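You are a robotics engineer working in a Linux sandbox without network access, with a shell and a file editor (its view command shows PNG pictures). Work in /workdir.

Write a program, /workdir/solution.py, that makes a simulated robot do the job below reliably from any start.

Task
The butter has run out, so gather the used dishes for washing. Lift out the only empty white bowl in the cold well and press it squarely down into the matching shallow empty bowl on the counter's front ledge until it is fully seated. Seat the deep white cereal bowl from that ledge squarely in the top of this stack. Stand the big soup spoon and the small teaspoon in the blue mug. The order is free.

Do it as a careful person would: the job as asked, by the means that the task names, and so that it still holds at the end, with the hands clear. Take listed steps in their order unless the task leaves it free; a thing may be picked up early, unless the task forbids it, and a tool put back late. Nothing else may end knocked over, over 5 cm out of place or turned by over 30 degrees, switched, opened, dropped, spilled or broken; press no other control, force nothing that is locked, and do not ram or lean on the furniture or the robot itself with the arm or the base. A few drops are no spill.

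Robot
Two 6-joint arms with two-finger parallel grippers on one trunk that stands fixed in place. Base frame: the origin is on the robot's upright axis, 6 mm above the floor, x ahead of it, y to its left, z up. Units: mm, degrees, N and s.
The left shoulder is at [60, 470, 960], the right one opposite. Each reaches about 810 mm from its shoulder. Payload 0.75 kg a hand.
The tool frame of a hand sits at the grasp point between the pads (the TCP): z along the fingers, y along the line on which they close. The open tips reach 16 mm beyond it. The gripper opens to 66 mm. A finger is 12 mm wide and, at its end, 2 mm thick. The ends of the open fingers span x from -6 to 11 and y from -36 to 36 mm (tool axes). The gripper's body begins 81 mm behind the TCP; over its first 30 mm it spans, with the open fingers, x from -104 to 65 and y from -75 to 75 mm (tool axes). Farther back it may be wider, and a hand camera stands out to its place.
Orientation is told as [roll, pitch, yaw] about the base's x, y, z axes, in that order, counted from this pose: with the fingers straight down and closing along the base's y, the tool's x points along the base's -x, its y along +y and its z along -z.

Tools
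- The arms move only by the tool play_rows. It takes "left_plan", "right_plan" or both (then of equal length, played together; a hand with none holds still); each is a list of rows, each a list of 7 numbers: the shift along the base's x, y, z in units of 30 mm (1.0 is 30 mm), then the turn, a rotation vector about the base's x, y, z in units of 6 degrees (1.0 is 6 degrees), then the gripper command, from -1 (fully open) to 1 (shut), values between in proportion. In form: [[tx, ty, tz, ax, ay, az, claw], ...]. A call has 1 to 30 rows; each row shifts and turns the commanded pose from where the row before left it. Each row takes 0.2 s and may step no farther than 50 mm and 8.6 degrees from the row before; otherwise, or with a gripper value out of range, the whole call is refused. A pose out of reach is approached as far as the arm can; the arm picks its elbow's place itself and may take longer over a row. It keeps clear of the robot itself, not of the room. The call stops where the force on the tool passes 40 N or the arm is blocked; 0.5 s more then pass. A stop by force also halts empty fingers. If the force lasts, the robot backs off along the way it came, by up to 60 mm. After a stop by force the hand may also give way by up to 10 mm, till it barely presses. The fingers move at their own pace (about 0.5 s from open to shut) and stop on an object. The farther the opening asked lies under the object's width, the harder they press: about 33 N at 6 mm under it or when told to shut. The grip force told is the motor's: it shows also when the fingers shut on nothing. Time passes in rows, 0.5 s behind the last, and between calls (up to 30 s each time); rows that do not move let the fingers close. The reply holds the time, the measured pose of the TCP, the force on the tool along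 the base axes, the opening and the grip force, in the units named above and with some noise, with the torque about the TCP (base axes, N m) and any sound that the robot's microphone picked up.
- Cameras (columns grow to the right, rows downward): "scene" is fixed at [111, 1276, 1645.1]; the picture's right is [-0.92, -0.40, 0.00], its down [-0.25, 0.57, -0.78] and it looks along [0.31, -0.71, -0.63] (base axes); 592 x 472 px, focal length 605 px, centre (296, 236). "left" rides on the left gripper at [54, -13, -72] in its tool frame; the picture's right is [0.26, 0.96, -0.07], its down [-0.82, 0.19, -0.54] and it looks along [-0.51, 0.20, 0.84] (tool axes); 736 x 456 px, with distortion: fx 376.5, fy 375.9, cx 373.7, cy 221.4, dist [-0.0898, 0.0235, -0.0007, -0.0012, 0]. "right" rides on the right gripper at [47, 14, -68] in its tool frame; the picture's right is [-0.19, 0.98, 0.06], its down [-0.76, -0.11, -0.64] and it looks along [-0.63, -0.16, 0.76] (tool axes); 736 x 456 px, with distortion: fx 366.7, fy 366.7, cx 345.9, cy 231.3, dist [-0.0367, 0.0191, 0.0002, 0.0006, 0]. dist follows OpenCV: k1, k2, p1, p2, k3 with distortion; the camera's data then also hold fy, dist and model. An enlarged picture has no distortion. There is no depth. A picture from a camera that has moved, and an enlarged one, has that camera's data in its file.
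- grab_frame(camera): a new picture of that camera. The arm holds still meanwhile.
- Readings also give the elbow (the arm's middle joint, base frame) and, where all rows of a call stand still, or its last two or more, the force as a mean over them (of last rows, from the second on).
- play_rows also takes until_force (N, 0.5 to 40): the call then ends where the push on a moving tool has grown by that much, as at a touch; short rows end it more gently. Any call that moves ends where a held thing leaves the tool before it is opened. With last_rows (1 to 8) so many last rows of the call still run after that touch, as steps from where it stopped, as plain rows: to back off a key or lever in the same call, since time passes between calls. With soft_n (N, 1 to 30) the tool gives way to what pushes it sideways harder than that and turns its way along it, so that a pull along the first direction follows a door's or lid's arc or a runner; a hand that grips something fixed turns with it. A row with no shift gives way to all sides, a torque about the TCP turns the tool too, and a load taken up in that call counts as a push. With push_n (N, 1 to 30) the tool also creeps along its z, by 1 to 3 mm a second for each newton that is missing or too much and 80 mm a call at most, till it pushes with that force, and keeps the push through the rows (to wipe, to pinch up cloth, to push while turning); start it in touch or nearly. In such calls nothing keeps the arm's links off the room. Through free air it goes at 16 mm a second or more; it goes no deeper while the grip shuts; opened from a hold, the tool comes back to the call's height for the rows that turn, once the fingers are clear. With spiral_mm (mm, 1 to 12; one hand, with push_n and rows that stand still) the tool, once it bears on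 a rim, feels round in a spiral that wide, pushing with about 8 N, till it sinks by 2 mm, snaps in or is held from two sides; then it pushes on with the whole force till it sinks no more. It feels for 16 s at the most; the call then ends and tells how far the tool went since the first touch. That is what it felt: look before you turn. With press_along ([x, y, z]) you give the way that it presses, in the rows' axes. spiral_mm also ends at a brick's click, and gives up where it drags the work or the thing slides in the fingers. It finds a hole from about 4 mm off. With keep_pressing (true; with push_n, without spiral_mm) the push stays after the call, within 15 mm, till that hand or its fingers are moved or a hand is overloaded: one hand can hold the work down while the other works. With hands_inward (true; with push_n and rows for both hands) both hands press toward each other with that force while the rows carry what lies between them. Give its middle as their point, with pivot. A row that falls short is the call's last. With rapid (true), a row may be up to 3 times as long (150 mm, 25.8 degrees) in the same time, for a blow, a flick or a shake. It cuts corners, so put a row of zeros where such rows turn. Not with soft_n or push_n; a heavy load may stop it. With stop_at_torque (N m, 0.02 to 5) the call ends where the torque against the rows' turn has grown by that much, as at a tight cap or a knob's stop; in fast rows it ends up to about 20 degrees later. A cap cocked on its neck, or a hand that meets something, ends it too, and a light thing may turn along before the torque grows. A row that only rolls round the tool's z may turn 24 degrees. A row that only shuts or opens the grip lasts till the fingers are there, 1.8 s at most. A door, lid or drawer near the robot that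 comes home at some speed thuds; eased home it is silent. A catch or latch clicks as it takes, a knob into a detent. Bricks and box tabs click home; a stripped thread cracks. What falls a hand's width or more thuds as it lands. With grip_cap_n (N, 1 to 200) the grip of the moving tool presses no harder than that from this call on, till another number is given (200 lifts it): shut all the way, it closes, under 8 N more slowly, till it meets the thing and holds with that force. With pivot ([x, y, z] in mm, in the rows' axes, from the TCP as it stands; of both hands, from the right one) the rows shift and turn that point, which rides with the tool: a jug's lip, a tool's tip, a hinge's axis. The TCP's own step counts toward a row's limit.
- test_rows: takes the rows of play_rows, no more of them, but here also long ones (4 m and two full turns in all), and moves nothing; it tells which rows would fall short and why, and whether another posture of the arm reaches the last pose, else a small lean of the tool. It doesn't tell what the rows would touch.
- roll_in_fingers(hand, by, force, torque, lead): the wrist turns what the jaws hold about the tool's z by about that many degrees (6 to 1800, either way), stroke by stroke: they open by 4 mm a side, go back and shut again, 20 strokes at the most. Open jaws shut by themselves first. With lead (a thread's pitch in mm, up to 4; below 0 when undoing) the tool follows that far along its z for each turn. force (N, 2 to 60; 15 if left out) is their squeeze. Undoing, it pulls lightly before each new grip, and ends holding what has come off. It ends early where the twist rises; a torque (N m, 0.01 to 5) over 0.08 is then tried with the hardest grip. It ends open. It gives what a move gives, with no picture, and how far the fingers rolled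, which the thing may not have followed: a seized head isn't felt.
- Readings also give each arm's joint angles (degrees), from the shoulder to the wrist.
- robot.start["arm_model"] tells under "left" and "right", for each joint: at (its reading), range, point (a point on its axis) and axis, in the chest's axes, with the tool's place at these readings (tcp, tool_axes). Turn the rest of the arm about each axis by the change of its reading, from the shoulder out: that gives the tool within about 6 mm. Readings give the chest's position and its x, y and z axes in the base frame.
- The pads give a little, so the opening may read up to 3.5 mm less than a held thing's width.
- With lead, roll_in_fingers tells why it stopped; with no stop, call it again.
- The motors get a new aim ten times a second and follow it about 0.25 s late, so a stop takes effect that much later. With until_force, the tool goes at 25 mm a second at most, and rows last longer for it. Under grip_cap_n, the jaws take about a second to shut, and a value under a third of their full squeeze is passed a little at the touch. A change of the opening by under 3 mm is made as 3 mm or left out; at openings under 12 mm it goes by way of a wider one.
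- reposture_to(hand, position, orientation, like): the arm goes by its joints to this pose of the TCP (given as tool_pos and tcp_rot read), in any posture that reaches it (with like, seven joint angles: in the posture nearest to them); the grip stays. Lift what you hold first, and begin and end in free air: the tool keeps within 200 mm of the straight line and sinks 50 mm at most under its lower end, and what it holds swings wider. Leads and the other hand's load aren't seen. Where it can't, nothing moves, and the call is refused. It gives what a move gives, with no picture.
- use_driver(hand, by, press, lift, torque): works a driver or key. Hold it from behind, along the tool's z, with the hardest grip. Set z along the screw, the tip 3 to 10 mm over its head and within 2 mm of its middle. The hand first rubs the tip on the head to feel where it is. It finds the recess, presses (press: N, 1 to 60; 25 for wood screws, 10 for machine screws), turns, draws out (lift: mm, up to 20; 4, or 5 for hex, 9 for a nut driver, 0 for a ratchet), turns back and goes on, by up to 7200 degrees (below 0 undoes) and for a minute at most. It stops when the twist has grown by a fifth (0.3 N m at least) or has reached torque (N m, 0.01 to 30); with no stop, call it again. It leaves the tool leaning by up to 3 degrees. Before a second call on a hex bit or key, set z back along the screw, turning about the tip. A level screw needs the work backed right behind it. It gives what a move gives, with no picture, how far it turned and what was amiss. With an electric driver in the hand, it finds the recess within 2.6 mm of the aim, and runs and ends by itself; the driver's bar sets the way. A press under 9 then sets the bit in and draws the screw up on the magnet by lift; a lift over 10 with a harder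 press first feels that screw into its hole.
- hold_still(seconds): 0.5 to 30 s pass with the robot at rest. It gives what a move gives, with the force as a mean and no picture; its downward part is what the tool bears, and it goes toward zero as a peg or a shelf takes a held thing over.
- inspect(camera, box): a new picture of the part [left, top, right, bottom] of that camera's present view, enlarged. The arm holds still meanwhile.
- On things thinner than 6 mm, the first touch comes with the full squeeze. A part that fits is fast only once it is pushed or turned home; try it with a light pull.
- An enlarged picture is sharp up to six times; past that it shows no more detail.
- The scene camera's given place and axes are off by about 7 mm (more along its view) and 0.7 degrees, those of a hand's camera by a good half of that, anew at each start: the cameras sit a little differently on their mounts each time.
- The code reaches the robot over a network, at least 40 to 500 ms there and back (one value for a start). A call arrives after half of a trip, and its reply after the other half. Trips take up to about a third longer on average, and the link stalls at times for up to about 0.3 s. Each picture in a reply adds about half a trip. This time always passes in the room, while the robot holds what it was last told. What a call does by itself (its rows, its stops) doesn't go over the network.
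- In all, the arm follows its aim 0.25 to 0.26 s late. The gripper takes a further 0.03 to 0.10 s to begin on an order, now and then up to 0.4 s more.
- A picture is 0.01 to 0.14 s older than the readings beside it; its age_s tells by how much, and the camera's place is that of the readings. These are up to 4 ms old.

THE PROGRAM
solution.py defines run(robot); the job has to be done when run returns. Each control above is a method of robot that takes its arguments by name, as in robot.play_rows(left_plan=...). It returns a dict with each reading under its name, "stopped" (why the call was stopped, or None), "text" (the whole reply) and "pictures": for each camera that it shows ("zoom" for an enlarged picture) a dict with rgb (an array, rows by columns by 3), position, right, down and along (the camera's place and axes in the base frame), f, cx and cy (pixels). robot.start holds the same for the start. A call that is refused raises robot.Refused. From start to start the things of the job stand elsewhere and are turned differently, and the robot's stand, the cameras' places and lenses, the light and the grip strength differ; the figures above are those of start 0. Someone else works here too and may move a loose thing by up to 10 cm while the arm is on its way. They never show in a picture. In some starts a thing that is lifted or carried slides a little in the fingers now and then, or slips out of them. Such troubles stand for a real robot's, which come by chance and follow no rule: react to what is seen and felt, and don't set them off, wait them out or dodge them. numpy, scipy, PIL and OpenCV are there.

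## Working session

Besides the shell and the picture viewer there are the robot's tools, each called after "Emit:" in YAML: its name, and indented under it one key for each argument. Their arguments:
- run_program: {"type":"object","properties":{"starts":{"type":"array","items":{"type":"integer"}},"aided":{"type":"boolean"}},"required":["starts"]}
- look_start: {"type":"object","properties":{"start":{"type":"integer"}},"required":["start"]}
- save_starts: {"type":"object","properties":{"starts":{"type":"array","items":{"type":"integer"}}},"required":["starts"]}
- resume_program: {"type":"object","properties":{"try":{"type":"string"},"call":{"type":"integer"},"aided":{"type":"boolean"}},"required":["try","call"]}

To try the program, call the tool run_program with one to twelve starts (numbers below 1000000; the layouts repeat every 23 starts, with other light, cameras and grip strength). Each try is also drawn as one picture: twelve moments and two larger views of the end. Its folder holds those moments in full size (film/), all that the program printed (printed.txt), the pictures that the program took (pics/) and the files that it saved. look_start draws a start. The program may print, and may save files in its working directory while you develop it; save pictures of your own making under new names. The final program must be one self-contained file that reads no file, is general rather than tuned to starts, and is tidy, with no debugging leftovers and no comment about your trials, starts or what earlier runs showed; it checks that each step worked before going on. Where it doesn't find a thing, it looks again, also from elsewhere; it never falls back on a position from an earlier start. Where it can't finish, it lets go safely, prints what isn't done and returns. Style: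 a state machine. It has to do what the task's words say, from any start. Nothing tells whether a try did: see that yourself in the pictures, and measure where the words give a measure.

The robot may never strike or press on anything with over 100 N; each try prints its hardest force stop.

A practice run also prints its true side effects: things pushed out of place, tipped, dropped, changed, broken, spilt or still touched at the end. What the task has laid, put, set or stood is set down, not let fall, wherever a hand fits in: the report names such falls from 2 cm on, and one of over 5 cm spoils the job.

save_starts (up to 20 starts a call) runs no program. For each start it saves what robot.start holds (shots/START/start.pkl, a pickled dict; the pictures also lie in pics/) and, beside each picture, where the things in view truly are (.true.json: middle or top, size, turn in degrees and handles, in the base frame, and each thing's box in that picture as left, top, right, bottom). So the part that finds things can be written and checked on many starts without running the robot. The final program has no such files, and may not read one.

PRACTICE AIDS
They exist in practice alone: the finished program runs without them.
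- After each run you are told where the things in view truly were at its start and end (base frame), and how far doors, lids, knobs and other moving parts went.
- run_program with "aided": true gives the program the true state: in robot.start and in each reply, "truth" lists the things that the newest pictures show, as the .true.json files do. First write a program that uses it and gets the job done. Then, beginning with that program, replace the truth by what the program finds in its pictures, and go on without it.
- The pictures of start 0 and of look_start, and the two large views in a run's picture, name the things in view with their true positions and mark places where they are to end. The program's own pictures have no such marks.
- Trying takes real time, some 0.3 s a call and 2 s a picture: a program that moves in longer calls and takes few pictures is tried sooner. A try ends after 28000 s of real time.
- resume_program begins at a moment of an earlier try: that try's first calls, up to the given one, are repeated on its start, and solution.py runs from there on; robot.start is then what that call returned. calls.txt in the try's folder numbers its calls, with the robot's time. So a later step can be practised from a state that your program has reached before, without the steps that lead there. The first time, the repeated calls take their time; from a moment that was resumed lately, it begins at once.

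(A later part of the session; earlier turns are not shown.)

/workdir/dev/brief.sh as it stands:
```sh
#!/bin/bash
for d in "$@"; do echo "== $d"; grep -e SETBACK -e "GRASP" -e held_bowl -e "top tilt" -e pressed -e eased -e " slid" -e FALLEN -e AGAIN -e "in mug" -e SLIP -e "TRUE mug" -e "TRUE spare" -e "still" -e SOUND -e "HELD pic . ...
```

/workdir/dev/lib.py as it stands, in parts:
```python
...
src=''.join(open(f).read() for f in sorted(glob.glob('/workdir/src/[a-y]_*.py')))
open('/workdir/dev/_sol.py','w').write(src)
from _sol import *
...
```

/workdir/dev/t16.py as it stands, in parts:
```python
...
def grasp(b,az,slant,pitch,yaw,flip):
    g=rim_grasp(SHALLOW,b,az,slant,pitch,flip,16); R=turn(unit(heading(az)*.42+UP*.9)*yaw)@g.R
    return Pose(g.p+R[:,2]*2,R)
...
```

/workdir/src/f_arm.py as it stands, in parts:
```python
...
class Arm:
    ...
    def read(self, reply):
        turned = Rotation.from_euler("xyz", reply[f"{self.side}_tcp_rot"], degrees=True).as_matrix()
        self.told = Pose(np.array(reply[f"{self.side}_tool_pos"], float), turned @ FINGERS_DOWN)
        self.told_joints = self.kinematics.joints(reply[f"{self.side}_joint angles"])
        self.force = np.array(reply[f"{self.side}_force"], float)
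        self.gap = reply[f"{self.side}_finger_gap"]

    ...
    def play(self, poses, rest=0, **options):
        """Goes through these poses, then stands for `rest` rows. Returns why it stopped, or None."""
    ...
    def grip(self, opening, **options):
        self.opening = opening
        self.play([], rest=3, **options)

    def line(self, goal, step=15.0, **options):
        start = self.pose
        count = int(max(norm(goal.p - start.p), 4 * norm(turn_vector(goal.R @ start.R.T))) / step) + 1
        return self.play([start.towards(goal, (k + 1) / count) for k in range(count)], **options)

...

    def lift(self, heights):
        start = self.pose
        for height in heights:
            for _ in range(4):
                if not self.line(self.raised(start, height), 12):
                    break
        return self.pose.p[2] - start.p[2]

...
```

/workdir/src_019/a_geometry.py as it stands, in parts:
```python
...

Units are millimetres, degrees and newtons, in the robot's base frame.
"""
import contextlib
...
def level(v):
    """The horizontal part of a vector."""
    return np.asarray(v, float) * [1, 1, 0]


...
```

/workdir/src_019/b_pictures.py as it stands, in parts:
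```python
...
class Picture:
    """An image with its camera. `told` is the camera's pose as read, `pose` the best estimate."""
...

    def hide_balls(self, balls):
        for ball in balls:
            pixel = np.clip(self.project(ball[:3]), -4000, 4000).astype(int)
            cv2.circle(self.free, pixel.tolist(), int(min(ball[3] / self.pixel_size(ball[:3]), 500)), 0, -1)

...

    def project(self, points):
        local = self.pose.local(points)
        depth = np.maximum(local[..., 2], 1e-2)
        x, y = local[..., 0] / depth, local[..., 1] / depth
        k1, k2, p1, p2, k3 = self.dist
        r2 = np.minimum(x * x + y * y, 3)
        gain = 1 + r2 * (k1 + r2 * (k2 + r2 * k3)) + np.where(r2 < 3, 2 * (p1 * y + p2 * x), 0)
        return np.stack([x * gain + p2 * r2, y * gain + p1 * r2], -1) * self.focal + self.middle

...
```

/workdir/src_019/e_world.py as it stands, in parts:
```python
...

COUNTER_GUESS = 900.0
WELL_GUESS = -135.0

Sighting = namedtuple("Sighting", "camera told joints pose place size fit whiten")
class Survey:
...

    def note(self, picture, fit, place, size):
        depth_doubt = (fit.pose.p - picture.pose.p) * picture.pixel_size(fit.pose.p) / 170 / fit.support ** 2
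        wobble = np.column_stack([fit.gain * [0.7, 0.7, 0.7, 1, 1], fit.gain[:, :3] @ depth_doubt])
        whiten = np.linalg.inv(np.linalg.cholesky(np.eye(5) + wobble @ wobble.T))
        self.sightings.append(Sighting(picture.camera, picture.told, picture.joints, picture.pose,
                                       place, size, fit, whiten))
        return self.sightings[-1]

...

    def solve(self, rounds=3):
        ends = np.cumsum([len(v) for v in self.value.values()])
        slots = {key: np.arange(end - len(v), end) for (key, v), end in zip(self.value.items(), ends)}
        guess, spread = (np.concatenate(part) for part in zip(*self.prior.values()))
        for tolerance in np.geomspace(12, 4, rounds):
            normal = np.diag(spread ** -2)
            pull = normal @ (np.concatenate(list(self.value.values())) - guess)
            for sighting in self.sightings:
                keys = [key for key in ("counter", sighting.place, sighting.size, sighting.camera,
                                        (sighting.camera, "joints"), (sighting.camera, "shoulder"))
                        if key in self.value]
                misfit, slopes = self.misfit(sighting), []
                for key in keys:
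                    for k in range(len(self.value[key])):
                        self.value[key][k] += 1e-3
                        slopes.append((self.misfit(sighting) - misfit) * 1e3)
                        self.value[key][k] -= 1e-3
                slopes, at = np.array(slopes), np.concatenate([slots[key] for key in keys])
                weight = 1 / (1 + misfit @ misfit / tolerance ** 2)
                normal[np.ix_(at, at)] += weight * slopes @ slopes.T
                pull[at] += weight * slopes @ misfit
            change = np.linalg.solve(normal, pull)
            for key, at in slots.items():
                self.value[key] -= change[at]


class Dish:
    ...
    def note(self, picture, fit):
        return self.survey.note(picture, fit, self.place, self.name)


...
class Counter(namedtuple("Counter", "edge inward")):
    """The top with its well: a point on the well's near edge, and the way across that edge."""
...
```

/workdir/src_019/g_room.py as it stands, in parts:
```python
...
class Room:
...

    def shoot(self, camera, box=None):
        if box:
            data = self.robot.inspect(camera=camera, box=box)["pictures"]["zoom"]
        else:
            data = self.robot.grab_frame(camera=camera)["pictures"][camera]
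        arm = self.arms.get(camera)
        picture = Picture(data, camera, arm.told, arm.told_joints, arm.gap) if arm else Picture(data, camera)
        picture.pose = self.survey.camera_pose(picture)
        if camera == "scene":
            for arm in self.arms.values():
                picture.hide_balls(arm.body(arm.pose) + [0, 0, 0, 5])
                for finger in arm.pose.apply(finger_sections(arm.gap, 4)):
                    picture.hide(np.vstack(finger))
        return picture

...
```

```bash
cd /workdir && for s in 56 57 58 60 62; do echo "== $s"; grep -n -e SETBACK -e "TRUE teaspoon" -e " handle " -e "STATE take" -e SLIP runs/020_start$s/log.txt | cut -c1-150 | head -24; done; echo; for s in 53 54 55 56 57 58 59 60 61 62; do echo -n "$s: "; grep -e "in mug" -e "TRUE mug" -e "top tilt" runs/020_start$s/log.txt | sed -E 's/ +/ /g' | cut -c1-62 | tr '\n' ';'; echo; done
```

```text
== 56
41:STATE take_bowl butter bowl call 22 t 40.9 cpu 7
110:STATE take_bowl cereal bowl call 75 t 130.5 cpu 12
188:STATE take_spoon teaspoon call 120 t 234.7 cpu 40
192:  handle False teaspoon err [-0.1  2.1  2.1] yaw 0.5
193:SETBACK Setback('the teaspoon is not seen where it was')
205:STATE take_spoon teaspoon call 128 t 252.6 cpu 43
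209:  handle False teaspoon err [0.4 2.1 2.2] yaw 0.5
227:  TRUE teaspoon [290.0, -720.0, 905.0] moved [ -22. -307.    0.] yaw -90.0 tilt 13 z [894.0, 915.0]
232:STATE take_spoon teaspoon call 152 t 314.6 cpu 45
236:  handle True teaspoon err [ 0.3 -0.8  2.2] yaw 0.0
246:  TRUE teaspoon [352.0, -556.0, 1152.0] moved [ 62. 164. 247.] yaw -168.0 tilt 79 z [1082.0, 1223.0]
250:  TRUE teaspoon [351.0, -550.0, 1086.0] moved [ -1.   6. -66.] yaw -166.0 tilt 80 z [1015.0, 1157.0]
260:  TRUE teaspoon [350.0, -550.0, 1030.0] moved [ -1.   0. -56.] yaw -167.0 tilt 79 z [960.0, 1101.0]
273:  TRUE teaspoon [355.0, -547.0, 971.0] moved [  5.   3. -59.] yaw -160.0 tilt 73 z [901.0, 1041.0]
282:STATE take_spoon soup spoon call 185 t 371.2 cpu 49
286:  handle True soup spoon err [-1.   0.8  2.3] yaw -0.0
== 57
30:STATE take_bowl butter bowl call 20 t 33.2 cpu 7
45:     play 32 l 6  at [619.3 421.9 949.5] err [ 1.7 -0.7  5.8] [-0.1 -0.8 -0. ] F [-27.   -1.8  -6.8] bend 32 gap 0.0 SLIP
46:SETBACK Setback('the left hand has lost its hold')
61:STATE take_bowl butter bowl call 39 t 66.0 cpu 10
130:STATE take_bowl cereal bowl call 95 t 151.9 cpu 14
190:STATE take_spoon teaspoon call 133 t 220.3 cpu 24
194:  handle True teaspoon err [4.2 2.6 4.2] yaw 0.9
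204:  TRUE teaspoon [546.0, 94.0, 1165.0] moved [155.  14. 251.] yaw -124.0 tilt 84 z [1094.0, 1236.0]
208:  TRUE teaspoon [540.0, 103.0, 1096.0] moved [ -6.   9. -69.] yaw -163.0 tilt 82 z [1025.0, 1166.0]
218:  TRUE teaspoon [536.0, 103.0, 1043.0] moved [ -4.   0. -53.] yaw -161.0 tilt 73 z [974.0, 1112.0]
231:  TRUE teaspoon [538.0, 104.0, 979.0] moved [  2.   1. -64.] yaw -163.0 tilt 70 z [910.0, 1047.0]
241:STATE take_spoon soup spoon call 166 t 276.0 cpu 28
245:  handle True soup spoon err [-1.6 -1.2  4.6] yaw -0.2
268:STATE take_spoon soup spoon call 186 t 310.7 cpu 30
272:  handle True soup spoon err [-1.5 -3.3  4.6] yaw -0.4
310:  TRUE teaspoon [539.0, 107.0, 980.0] moved [1. 3. 1.] yaw -173.0 tilt 78 z [909.0, 1051.0]
== 58
27:STATE take_bowl butter bowl call 21 t 46.4 cpu 6
85:STATE take_bowl cereal bowl call 59 t 119.0 cpu 11
168:STATE take_spoon teaspoon call 113 t 241.8 cpu 31
172:  TRUE teaspoon [375.0, -131.0, 904.0] moved [36. 45.  0.] yaw 31.0 tilt 13 z [894.0, 915.0]
173:  handle False teaspoon err [-59.2 -21.4   6. ] yaw -0.4
174:SETBACK Setback('the teaspoon is not seen where it was')
180:  TRUE teaspoon [386.0, -120.0, 904.0] moved [11. 11.  0.] yaw 32.0 tilt 5 z [896.0, 913.0]
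187:STATE take_spoon teaspoon call 121 t 261.9 cpu 35
191:  handle True teaspoon err [-1.9 -0.3  6. ] yaw 0.9
201:  TRUE teaspoon [456.0, 154.0, 1157.0] moved [ 70. 274. 253.] yaw -106.0 tilt 81 z [1086.0, 1227.0]
205:  TRUE teaspoon [450.0, 151.0, 1084.0] moved [ -6.  -3. -73.] yaw -114.0 tilt 76 z [1014.0, 1153.0]
215:  TRUE teaspoon [458.0, 148.0, 1030.0] moved [  8.  -3. -54.] yaw -112.0 tilt 74 z [961.0, 1099.0]
228:  TRUE teaspoon [456.0, 151.0, 970.0] moved [ -2.   3. -60.] yaw -111.0 tilt 71 z [901.0, 1038.0]
237:STATE take_spoon soup spoon call 154 t 328.0 cpu 38
241:  handle True soup spoon err [ 0.8 -4.2  6.5] yaw -1.2
279:  TRUE teaspoon [456.0, 153.0, 971.0] moved [0. 2. 1.] yaw -107.0 tilt 75 z [901.0, 1041.0]
== 60
27:STATE take_bowl butter bowl call 20 t 36.5 cpu 6
85:STATE take_bowl cereal bowl call 58 t 102.5 cpu 10
148:STATE take_spoon teaspoon call 97 t 185.8 cpu 25
152:  TRUE teaspoon [470.0, -42.0, 910.0] moved [-8. 63.  0.] yaw -48.0 tilt 13 z [899.0, 920.0]
153:  handle False teaspoon err [ 55.6 -35.5  -0.4] yaw -0.8
154:SETBACK Setback('the teaspoon is not seen where it was')
160:  TRUE teaspoon [467.0, -5.0, 910.0] moved [-3. 37.  0.] yaw -56.0 tilt 5 z [901.0, 918.0]
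167:STATE take_spoon teaspoon call 105 t 203.7 cpu 30
171:  handle True teaspoon err [ 4.   0.6 -0.4] yaw 1.2
190:  TRUE teaspoon [429.0, 10.0, 910.0] moved [-38.  15.   0.] yaw -25.0 tilt 18 z [898.0, 922.0]
195:STATE take_spoon teaspoon call 126 t 245.5 cpu 32
199:  handle True teaspoon err [ 4.2  1.  -0.4] yaw 0.2
209:  TRUE teaspoon [491.0, 135.0, 1170.0] moved [ 62. 125. 260.] yaw -124.0 tilt 83 z [1099.0, 1242.0]
213:  TRUE teaspoon [490.0, 137.0, 1099.0] moved [ -1.   2. -71.] yaw -140.0 tilt 80 z [1027.0, 1170.0]
223:  TRUE teaspoon [491.0, 143.0, 1049.0] moved [  1.   6. -50.] yaw -130.0 tilt 85 z [977.0, 1120.0]
236:  TRUE teaspoon [498.0, 141.0, 978.0] moved [  7.  -2. -71.] yaw -153.0 tilt 78 z [908.0, 1047.0]
246:STATE take_spoon soup spoon call 160 t 306.8 cpu 35
250:  handle True soup spoon err [1.8 2.3 0.4] yaw 0.8
288:  TRUE teaspoon [498.0, 143.0, 978.0] moved [0. 2. 0.] yaw -148.0 tilt 78 z [907.0, 1048.0]
== 62
29:STATE take_bowl butter bowl call 20 t 33.1 cpu 6
98:STATE take_bowl cereal bowl call 74 t 107.8 cpu 10
162:STATE take_spoon teaspoon call 113 t 177.8 cpu 26
166:  TRUE teaspoon [456.0, 22.0, 900.0] moved [-54. -15.   0.] yaw 26.0 tilt 0 z [893.0, 907.0]
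167:  handle False teaspoon err [50.1 -8.1  3.5] yaw -0.5
168:SETBACK Setback('the teaspoon is not seen where it was')
174:  TRUE teaspoon [435.0, 15.0, 900.0] moved [-21.  -7.   0.] yaw 26.0 tilt 0 z [893.0, 907.0]
182:STATE take_spoon teaspoon call 121 t 192.6 cpu 31
186:  handle True teaspoon err [-6.9  1.9  3.5] yaw -0.6
196:     play 133 l 18  at [ 464.   100.6 1084.1] err [ -63.3 -102.8 -102.4] [ 38.5 -15.9 -28.3] F [-17.5  14.2 -13.4] bend 14 gap 0.0 SLIP
197:SETBACK Setback('the left hand has lost its hold')
201:  TRUE teaspoon [447.0, 47.0, 900.0] moved [12. 32.  0.] yaw -144.0 tilt 13 z [889.0, 911.0]
228:STATE take_spoon teaspoon call 145 t 249.4 cpu 54
232:  handle False teaspoon err [ 5.3 -2.8  3.8] yaw 1.0
233:SETBACK Setback('the teaspoon is not seen where it was')
243:STATE take_spoon teaspoon call 153 t 266.4 cpu 56
247:  handle True teaspoon err [ 4.8 -2.2  3.8] yaw -0.6
258:  TRUE teaspoon [547.0, 223.0, 1147.0] moved [100. 176. 247.] yaw -172.0 tilt 79 z [1076.0, 1218.0]
262:  TRUE teaspoon [548.0, 228.0, 1081.0] moved [  1.   5. -66.] yaw -173.0 tilt 80 z [1010.0, 1152.0]
272:  TRUE teaspoon [547.0, 223.0, 1027.0] moved [ -1.  -5. -54.] yaw -174.0 tilt 80 z [956.0, 1098.0]
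285:  TRUE teaspoon [553.0, 229.0, 966.0] moved [  6.   6. -61.] yaw 168.0 tilt 101 z [896.0, 1037.0]
295:STATE take_spoon soup spoon call 188 t 315.9 cpu 59
299:  handle True soup spoon err [-1.3 -5.5  4. ] yaw 0.7

53:  top tilt [-1.8 2.4] true 4; top tilt [ 0.7 -0.2] true 0; top tilt [ 0.6 -0.2] true 0; top tilt [-0. -0.7] true 0; top tilt [-0.1 -0.7] true 0; in mug True teaspoon err [-4.1 -5.8 -0.4] yaw -2.0; in mug True soup spoon err [ -8. -20.4 3.9] yaw 27.0;
54:  top tilt [11.8 1.4] true 12; top tilt [ 2.4 -3.3] true 4; top tilt [1.5 1.2] true 2; top tilt [0.1 1.1] true 1; top tilt [ 0.9 -0. ] true 0; top tilt [0.8 0.1] true 0; in mug True teaspoon err [1.6 4.7 9.6] yaw 2.0; in mug True soup spoon err [-5.4 -5.7 4.7] yaw 4.0;
55:  top tilt [2.9 0.2] true 4; top tilt [0.4 0.1] true 1; top tilt [0.1 0.2] true 1; top tilt [ 0.2 -0.8] true 1; top tilt [-0.3 -0.9] true 0; in mug True teaspoon err [10.8 1.6 3.7] yaw 4.0; in mug True soup spoon err [-4.4 -8.8 1.2] yaw -5.0;
56:  top tilt [ 2. -1.7] true 3; top tilt [-0.1 0.2] true 0; top tilt [0. 0.2] true 0; top tilt [-1. -0.8] true 0; top tilt [-0.9 -0.8] true 0; in mug True teaspoon err [-1.3 6.1 1.4] yaw -5.0; in mug True soup spoon err [-9. 5.1 -1.9] yaw -2.0;
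57:  top tilt [ 1.7 -1.4] true 2; top tilt [-0.1 -0.2] true 0; top tilt [-0.1 -0.2] true 0; top tilt [-0.8 0.2] true 0; top tilt [-0.8 0.3] true 0; in mug True teaspoon err [-10.1 20.4 -11.9] yaw -38.0; in mug True soup spoon err [-1.3 -0.1 4.5] yaw -12.0;
58:  top tilt [ 0.6 -1.7] true 2; top tilt [-0. -1.] true 1; top tilt [-1.1 0.8] true 0; top tilt [-1.7 0.4] true 0; in mug True teaspoon err [-6.6 1.3 -1.5] yaw -3.0; in mug True soup spoon err [-6.7 0.8 1.6] yaw -4.0;
59:  top tilt [0.1 0. ] true 0; top tilt [0. 0.2] true 0; top tilt [ 0.1 -0.4] true 0; top tilt [ 0.1 -0.4] true 0; in mug True teaspoon err [7.3 0.2 1. ] yaw 23.0; in mug True soup spoon err [-5.2 12.7 -2.4] yaw -38.0;
60:  top tilt [0.4 0. ] true 0; top tilt [0.3 0. ] true 0; top tilt [-1.5 -0.7] true 0; top tilt [-1.4 -0.7] true 0; in mug True teaspoon err [-0.3 4.7 -3.9] yaw -6.0; in mug True soup spoon err [ 4.8 -3.9 0.8] yaw 3.0;
61:  top tilt [ 2.2 -0.9] true 3; top tilt [0.1 0.2] true 1; top tilt [3.3 0.8] true 0; top tilt [0.2 0. ] true 0; top tilt [ 0.2 -0.1] true 0; in mug True teaspoon err [-4.5 1.7 -4. ] yaw -13.0; in mug True soup spoon err [-12.7 -0.7 -0.9] yaw -8.0;
62:  top tilt [ 2.6 -0.5] true 2; top tilt [ 1.2 -0.4] true 1; top tilt [-0.2 -0.1] true 0; top tilt [-0.3 0.3] true 0; top tilt [-0.3 0.3] true 0; in mug True teaspoon err [-3.3 3.4 5.7] yaw 24.0; in mug True soup spoon err [0.3 3.3 4.3] yaw -9.0;
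```

View /workdir/runs/020_start54/film.png

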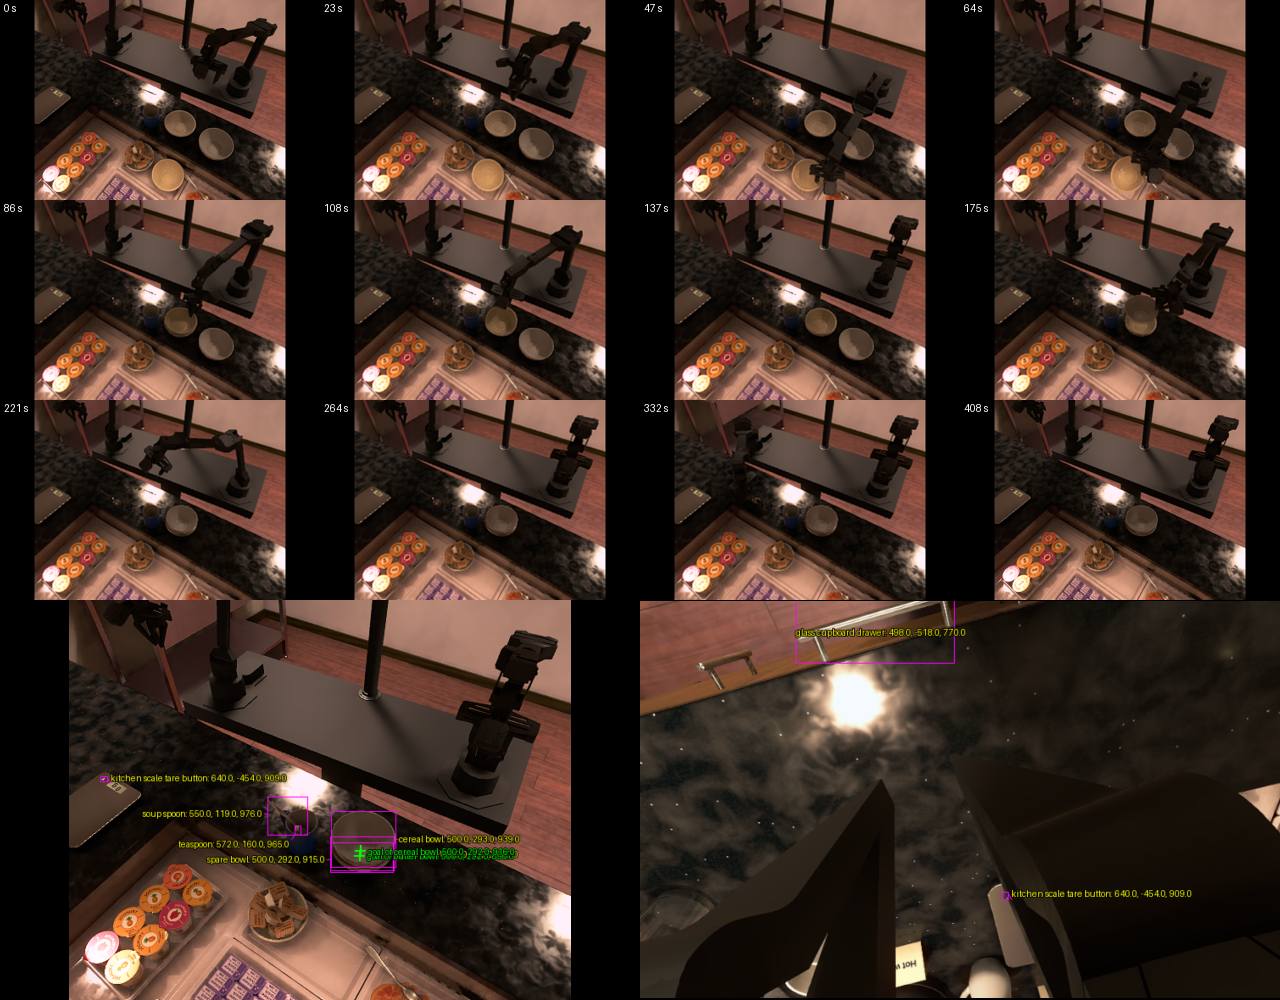

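```bash
cd /workdir && cat > dev/lint.py <<'E'
import ast,re,sys,collections,glob
src=''.join(open(f).read() for f in sorted(glob.glob('/workdir/src/[a-y]_*.py')))
tree=ast.parse(src); lines=src.split('\n')
for i,l in enumerate(lines,1):
    if len(l)>120: print('long',i,len(l))
    if l!=l.rstrip(): print('trail',i)
for m in re.finditer(r'\n{4,}',src): print('blank',src[:m.start()].count('\n'))
uses=collections.Counter()
for n in ast.walk(tree):
    if isinstance(n,ast.Name) and isinstance(n.ctx,ast.Load): uses[n.id]+=1
    if isinstance(n,ast.Attribute) and isinstance(n.ctx,ast.Load): uses[n.attr]+=1
import builtins
glob_names={t.id for n in tree.body if isinstance(n,ast.Assign) for x in n.targets for t in ast.walk(x) if isinstance(t,ast.Name)}|{n.name for n in tree.body if hasattr(n,'name')}|{(a.asname or a.name) for n in tree.body if isinstance(n,(ast.Import,ast.ImportFrom)) for a in n.names}
for g in glob_names:
    if not uses[g]: print('unused global',g)
def funcs(body):
    for n in body:
        if isinstance(n,ast.FunctionDef): yield n
        if isinstance(n,ast.ClassDef): yield from funcs(n.body)
nodoc=[]
for f in funcs(tree.body):
    if not uses[f.name] and not f.name.startswith('__'): print('unused def',f.name)
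    loads={n.id for n in ast.walk(f) if isinstance(n,ast.Name) and isinstance(n.ctx,ast.Load)}
    stores={n.id for n in ast.walk(f) if isinstance(n,ast.Name) and isinstance(n.ctx,ast.Store)}|{n.arg for n in ast.walk(f) if isinstance(n,ast.arg)}|{n.name for n in ast.walk(f) if isinstance(n,(ast.FunctionDef,ast.ExceptHandler)) and n is not f and n.name}
    for s in stores-loads-{'_','self'}: print('unused local',f.name,s)
    for s in loads-stores-glob_names-set(dir(builtins)): print('UNDEFINED',f.name,s)
    for s in stores&glob_names: print('shadow',f.name,s)
    if not ast.get_docstring(f) and f.end_lineno-f.lineno>5 and f.name!='__init__': nodoc.append(f.name)
for n in ast.walk(tree):
    if isinstance(n,ast.Attribute) and isinstance(n.ctx,ast.Store) and not uses[n.attr]: print('unused attr',n.attr)
print('no doc:',nodoc); print(len(lines),'lines')
E
python dev/lint.py; grep -n "options\|self.lens\|\.solve(" src/[a-y]_*.py | cut -c1-150
```

```text
shadow hide_balls balls
no doc: ['project', 'note', 'solve', 'lift', 'shoot', 'run', 'choose', 'find_bowl', 'take_bowl', 'carry_bowl', 'nest_bowl', 'press_bowl', 'find_spoon', 'take_spoon', 'carry_spoon']
1996 lines
src/c_vessels.py:86:            change = np.linalg.solve(slopes.T * weight @ slopes + prior,
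src/d_spoons.py:85:            change = np.linalg.solve(slopes.T * weight @ slopes + np.eye(3), slopes.T * weight @ offsets)
src/e_world.py:85:            change = np.linalg.solve(normal, pull)
src/f_arm.py:42:        self.lens = Picture(robot.start["pictures"][side], side, self.told, self.told_joints, FULL_GAP)
src/f_arm.py:43:        self.mount = self.told.inverse().times(self.lens.told)
src/f_arm.py:105:    def send(self, steps, **options):
src/f_arm.py:110:            reply = self.robot.play_rows(**{f"{self.side}_plan": rows[first:first + 30]}, **options)
src/f_arm.py:121:    def play(self, poses, rest=0, **options):
src/f_arm.py:132:        return self.send(steps + [np.zeros(6)] * rest, **options)
src/f_arm.py:134:    def grip(self, opening, **options):
src/f_arm.py:136:        self.play([], rest=3, **options)
src/f_arm.py:138:    def line(self, goal, step=15.0, **options):
src/f_arm.py:141:        return self.play([start.towards(goal, (k + 1) / count) for k in range(count)], **options)
src/g_room.py:162:        self.survey.solve()
src/g_room.py:208:        self.survey.solve()
src/g_room.py:215:                self.survey.solve()
src/g_room.py:312:        self.survey.solve()
```

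```bash
cd /workdir && cat > /tmp/e.py <<'E'
import sys; sys.path.insert(0,'/workdir/dev'); from ed import *
sub('a_geometry.py','''Units are millimetres, degrees and newtons, in the robot's base frame.
''','''`Job`, at the end, is the state machine. After a look round, each thing goes through these states:

    bowl:   find -> take -> carry -> nest -> square -> press
    spoon:  find -> take -> (shift, and find again) -> carry -> stand -> check

A state whose check fails raises `Setback`; `recover` then gets the hand clear and the thing is sought anew.
`Room` finds things by their outlines in the pictures, `Survey` fits their places together with the errors of
the arms and cameras, and `Arm` moves a hand between true poses.

Units are millimetres, degrees and newtons, in the robot's base frame.
''')
sub('b_pictures.py','''    def hide_balls(self, balls):
        for ball in balls:''','''    def hide_balls(self, some_balls):
        for ball in some_balls:''')
sub('b_pictures.py','''    def project(self, points):
''','''    def project(self, points):
        """The pixels of points in the room."""
''')
sub('e_world.py','''    def note(self, picture, fit, place, size):
''','''    def note(self, picture, fit, place, size):
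        """Adds a sighting of the vessel whose place and size are kept under these keys."""
''')
sub('e_world.py','''    def solve(self, rounds=3):
''','''    def solve(self):
        """Refits all values, giving less and less weight to sightings that disagree."""
''')
sub('e_world.py','np.geomspace(12, 4, rounds)','np.geomspace(12, 4, 3)')
sub('e_world.py','''COUNTER_GUESS = 900.0
WELL_GUESS = -135.0
''','''COUNTER_GUESS = 900.0  # about how high a counter is; the pictures settle it
WELL_GUESS = -135.0  # the same for the well's floor, from the counter's top
''')
sub('f_arm.py','''        self.lens = Picture(''','''        lens = Picture(''')
sub('f_arm.py','self.lens.told','lens.told')
sub('f_arm.py','def grip(self, opening, **options):','def grip(self, opening):')
sub('f_arm.py','self.play([], rest=3, **options)','self.play([], rest=3)')
sub('f_arm.py','def line(self, goal, step=15.0, **options):\n','def line(self, goal, step):\n        """Goes straight to a pose, by `step` a row. Returns why it stopped, or None."""\n')
sub('f_arm.py','for k in range(count)], **options)','for k in range(count)])')
sub('f_arm.py','''    def lift(self, heights):
''','''    def lift(self, heights):
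        """Rises in stages. Returns how far it got."""
''')
sub('g_room.py','''    def shoot(self, camera, box=None):
''','''    def shoot(self, camera, box=None):
        """A new picture, in which what the robot itself hides counts as not seen."""
''')
for name,doc in dict(
    choose='Goes on with the first thing that is left to do and not given up.',
    find_bowl='Looks where a bowl stands or has fallen, and chooses the arm and the grasp.',
    take_bowl='Pinches the wall of a bowl, if a last look shows it still in its place.',
    carry_bowl='Brings a bowl over the stack, and looks how it hangs and where the stack is.',
    nest_bowl='Lowers a bowl into the stack, as level as the arm can hold it, and lets go.',
    press_bowl='Presses on the floor of a bowl, then checks that it is down in its seat and level.',
    find_spoon='Looks where a spoon lies, and chooses the arm and the grasp.',
    take_spoon='Pinches the handle of a spoon, if a last look shows it still in its place.',
    carry_spoon='Brings a spoon head down over the mug, and looks how it hangs and where the mug is.').items():
    sub('i_job.py',f'    def {name}(self):\n',f'    def {name}(self):\n        """{doc}"""\n')
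E
python /tmp/e.py && python dev/lint.py && ./build.sh
```

```text
no doc: ['run']
2020 lines
2138 solution.py
```

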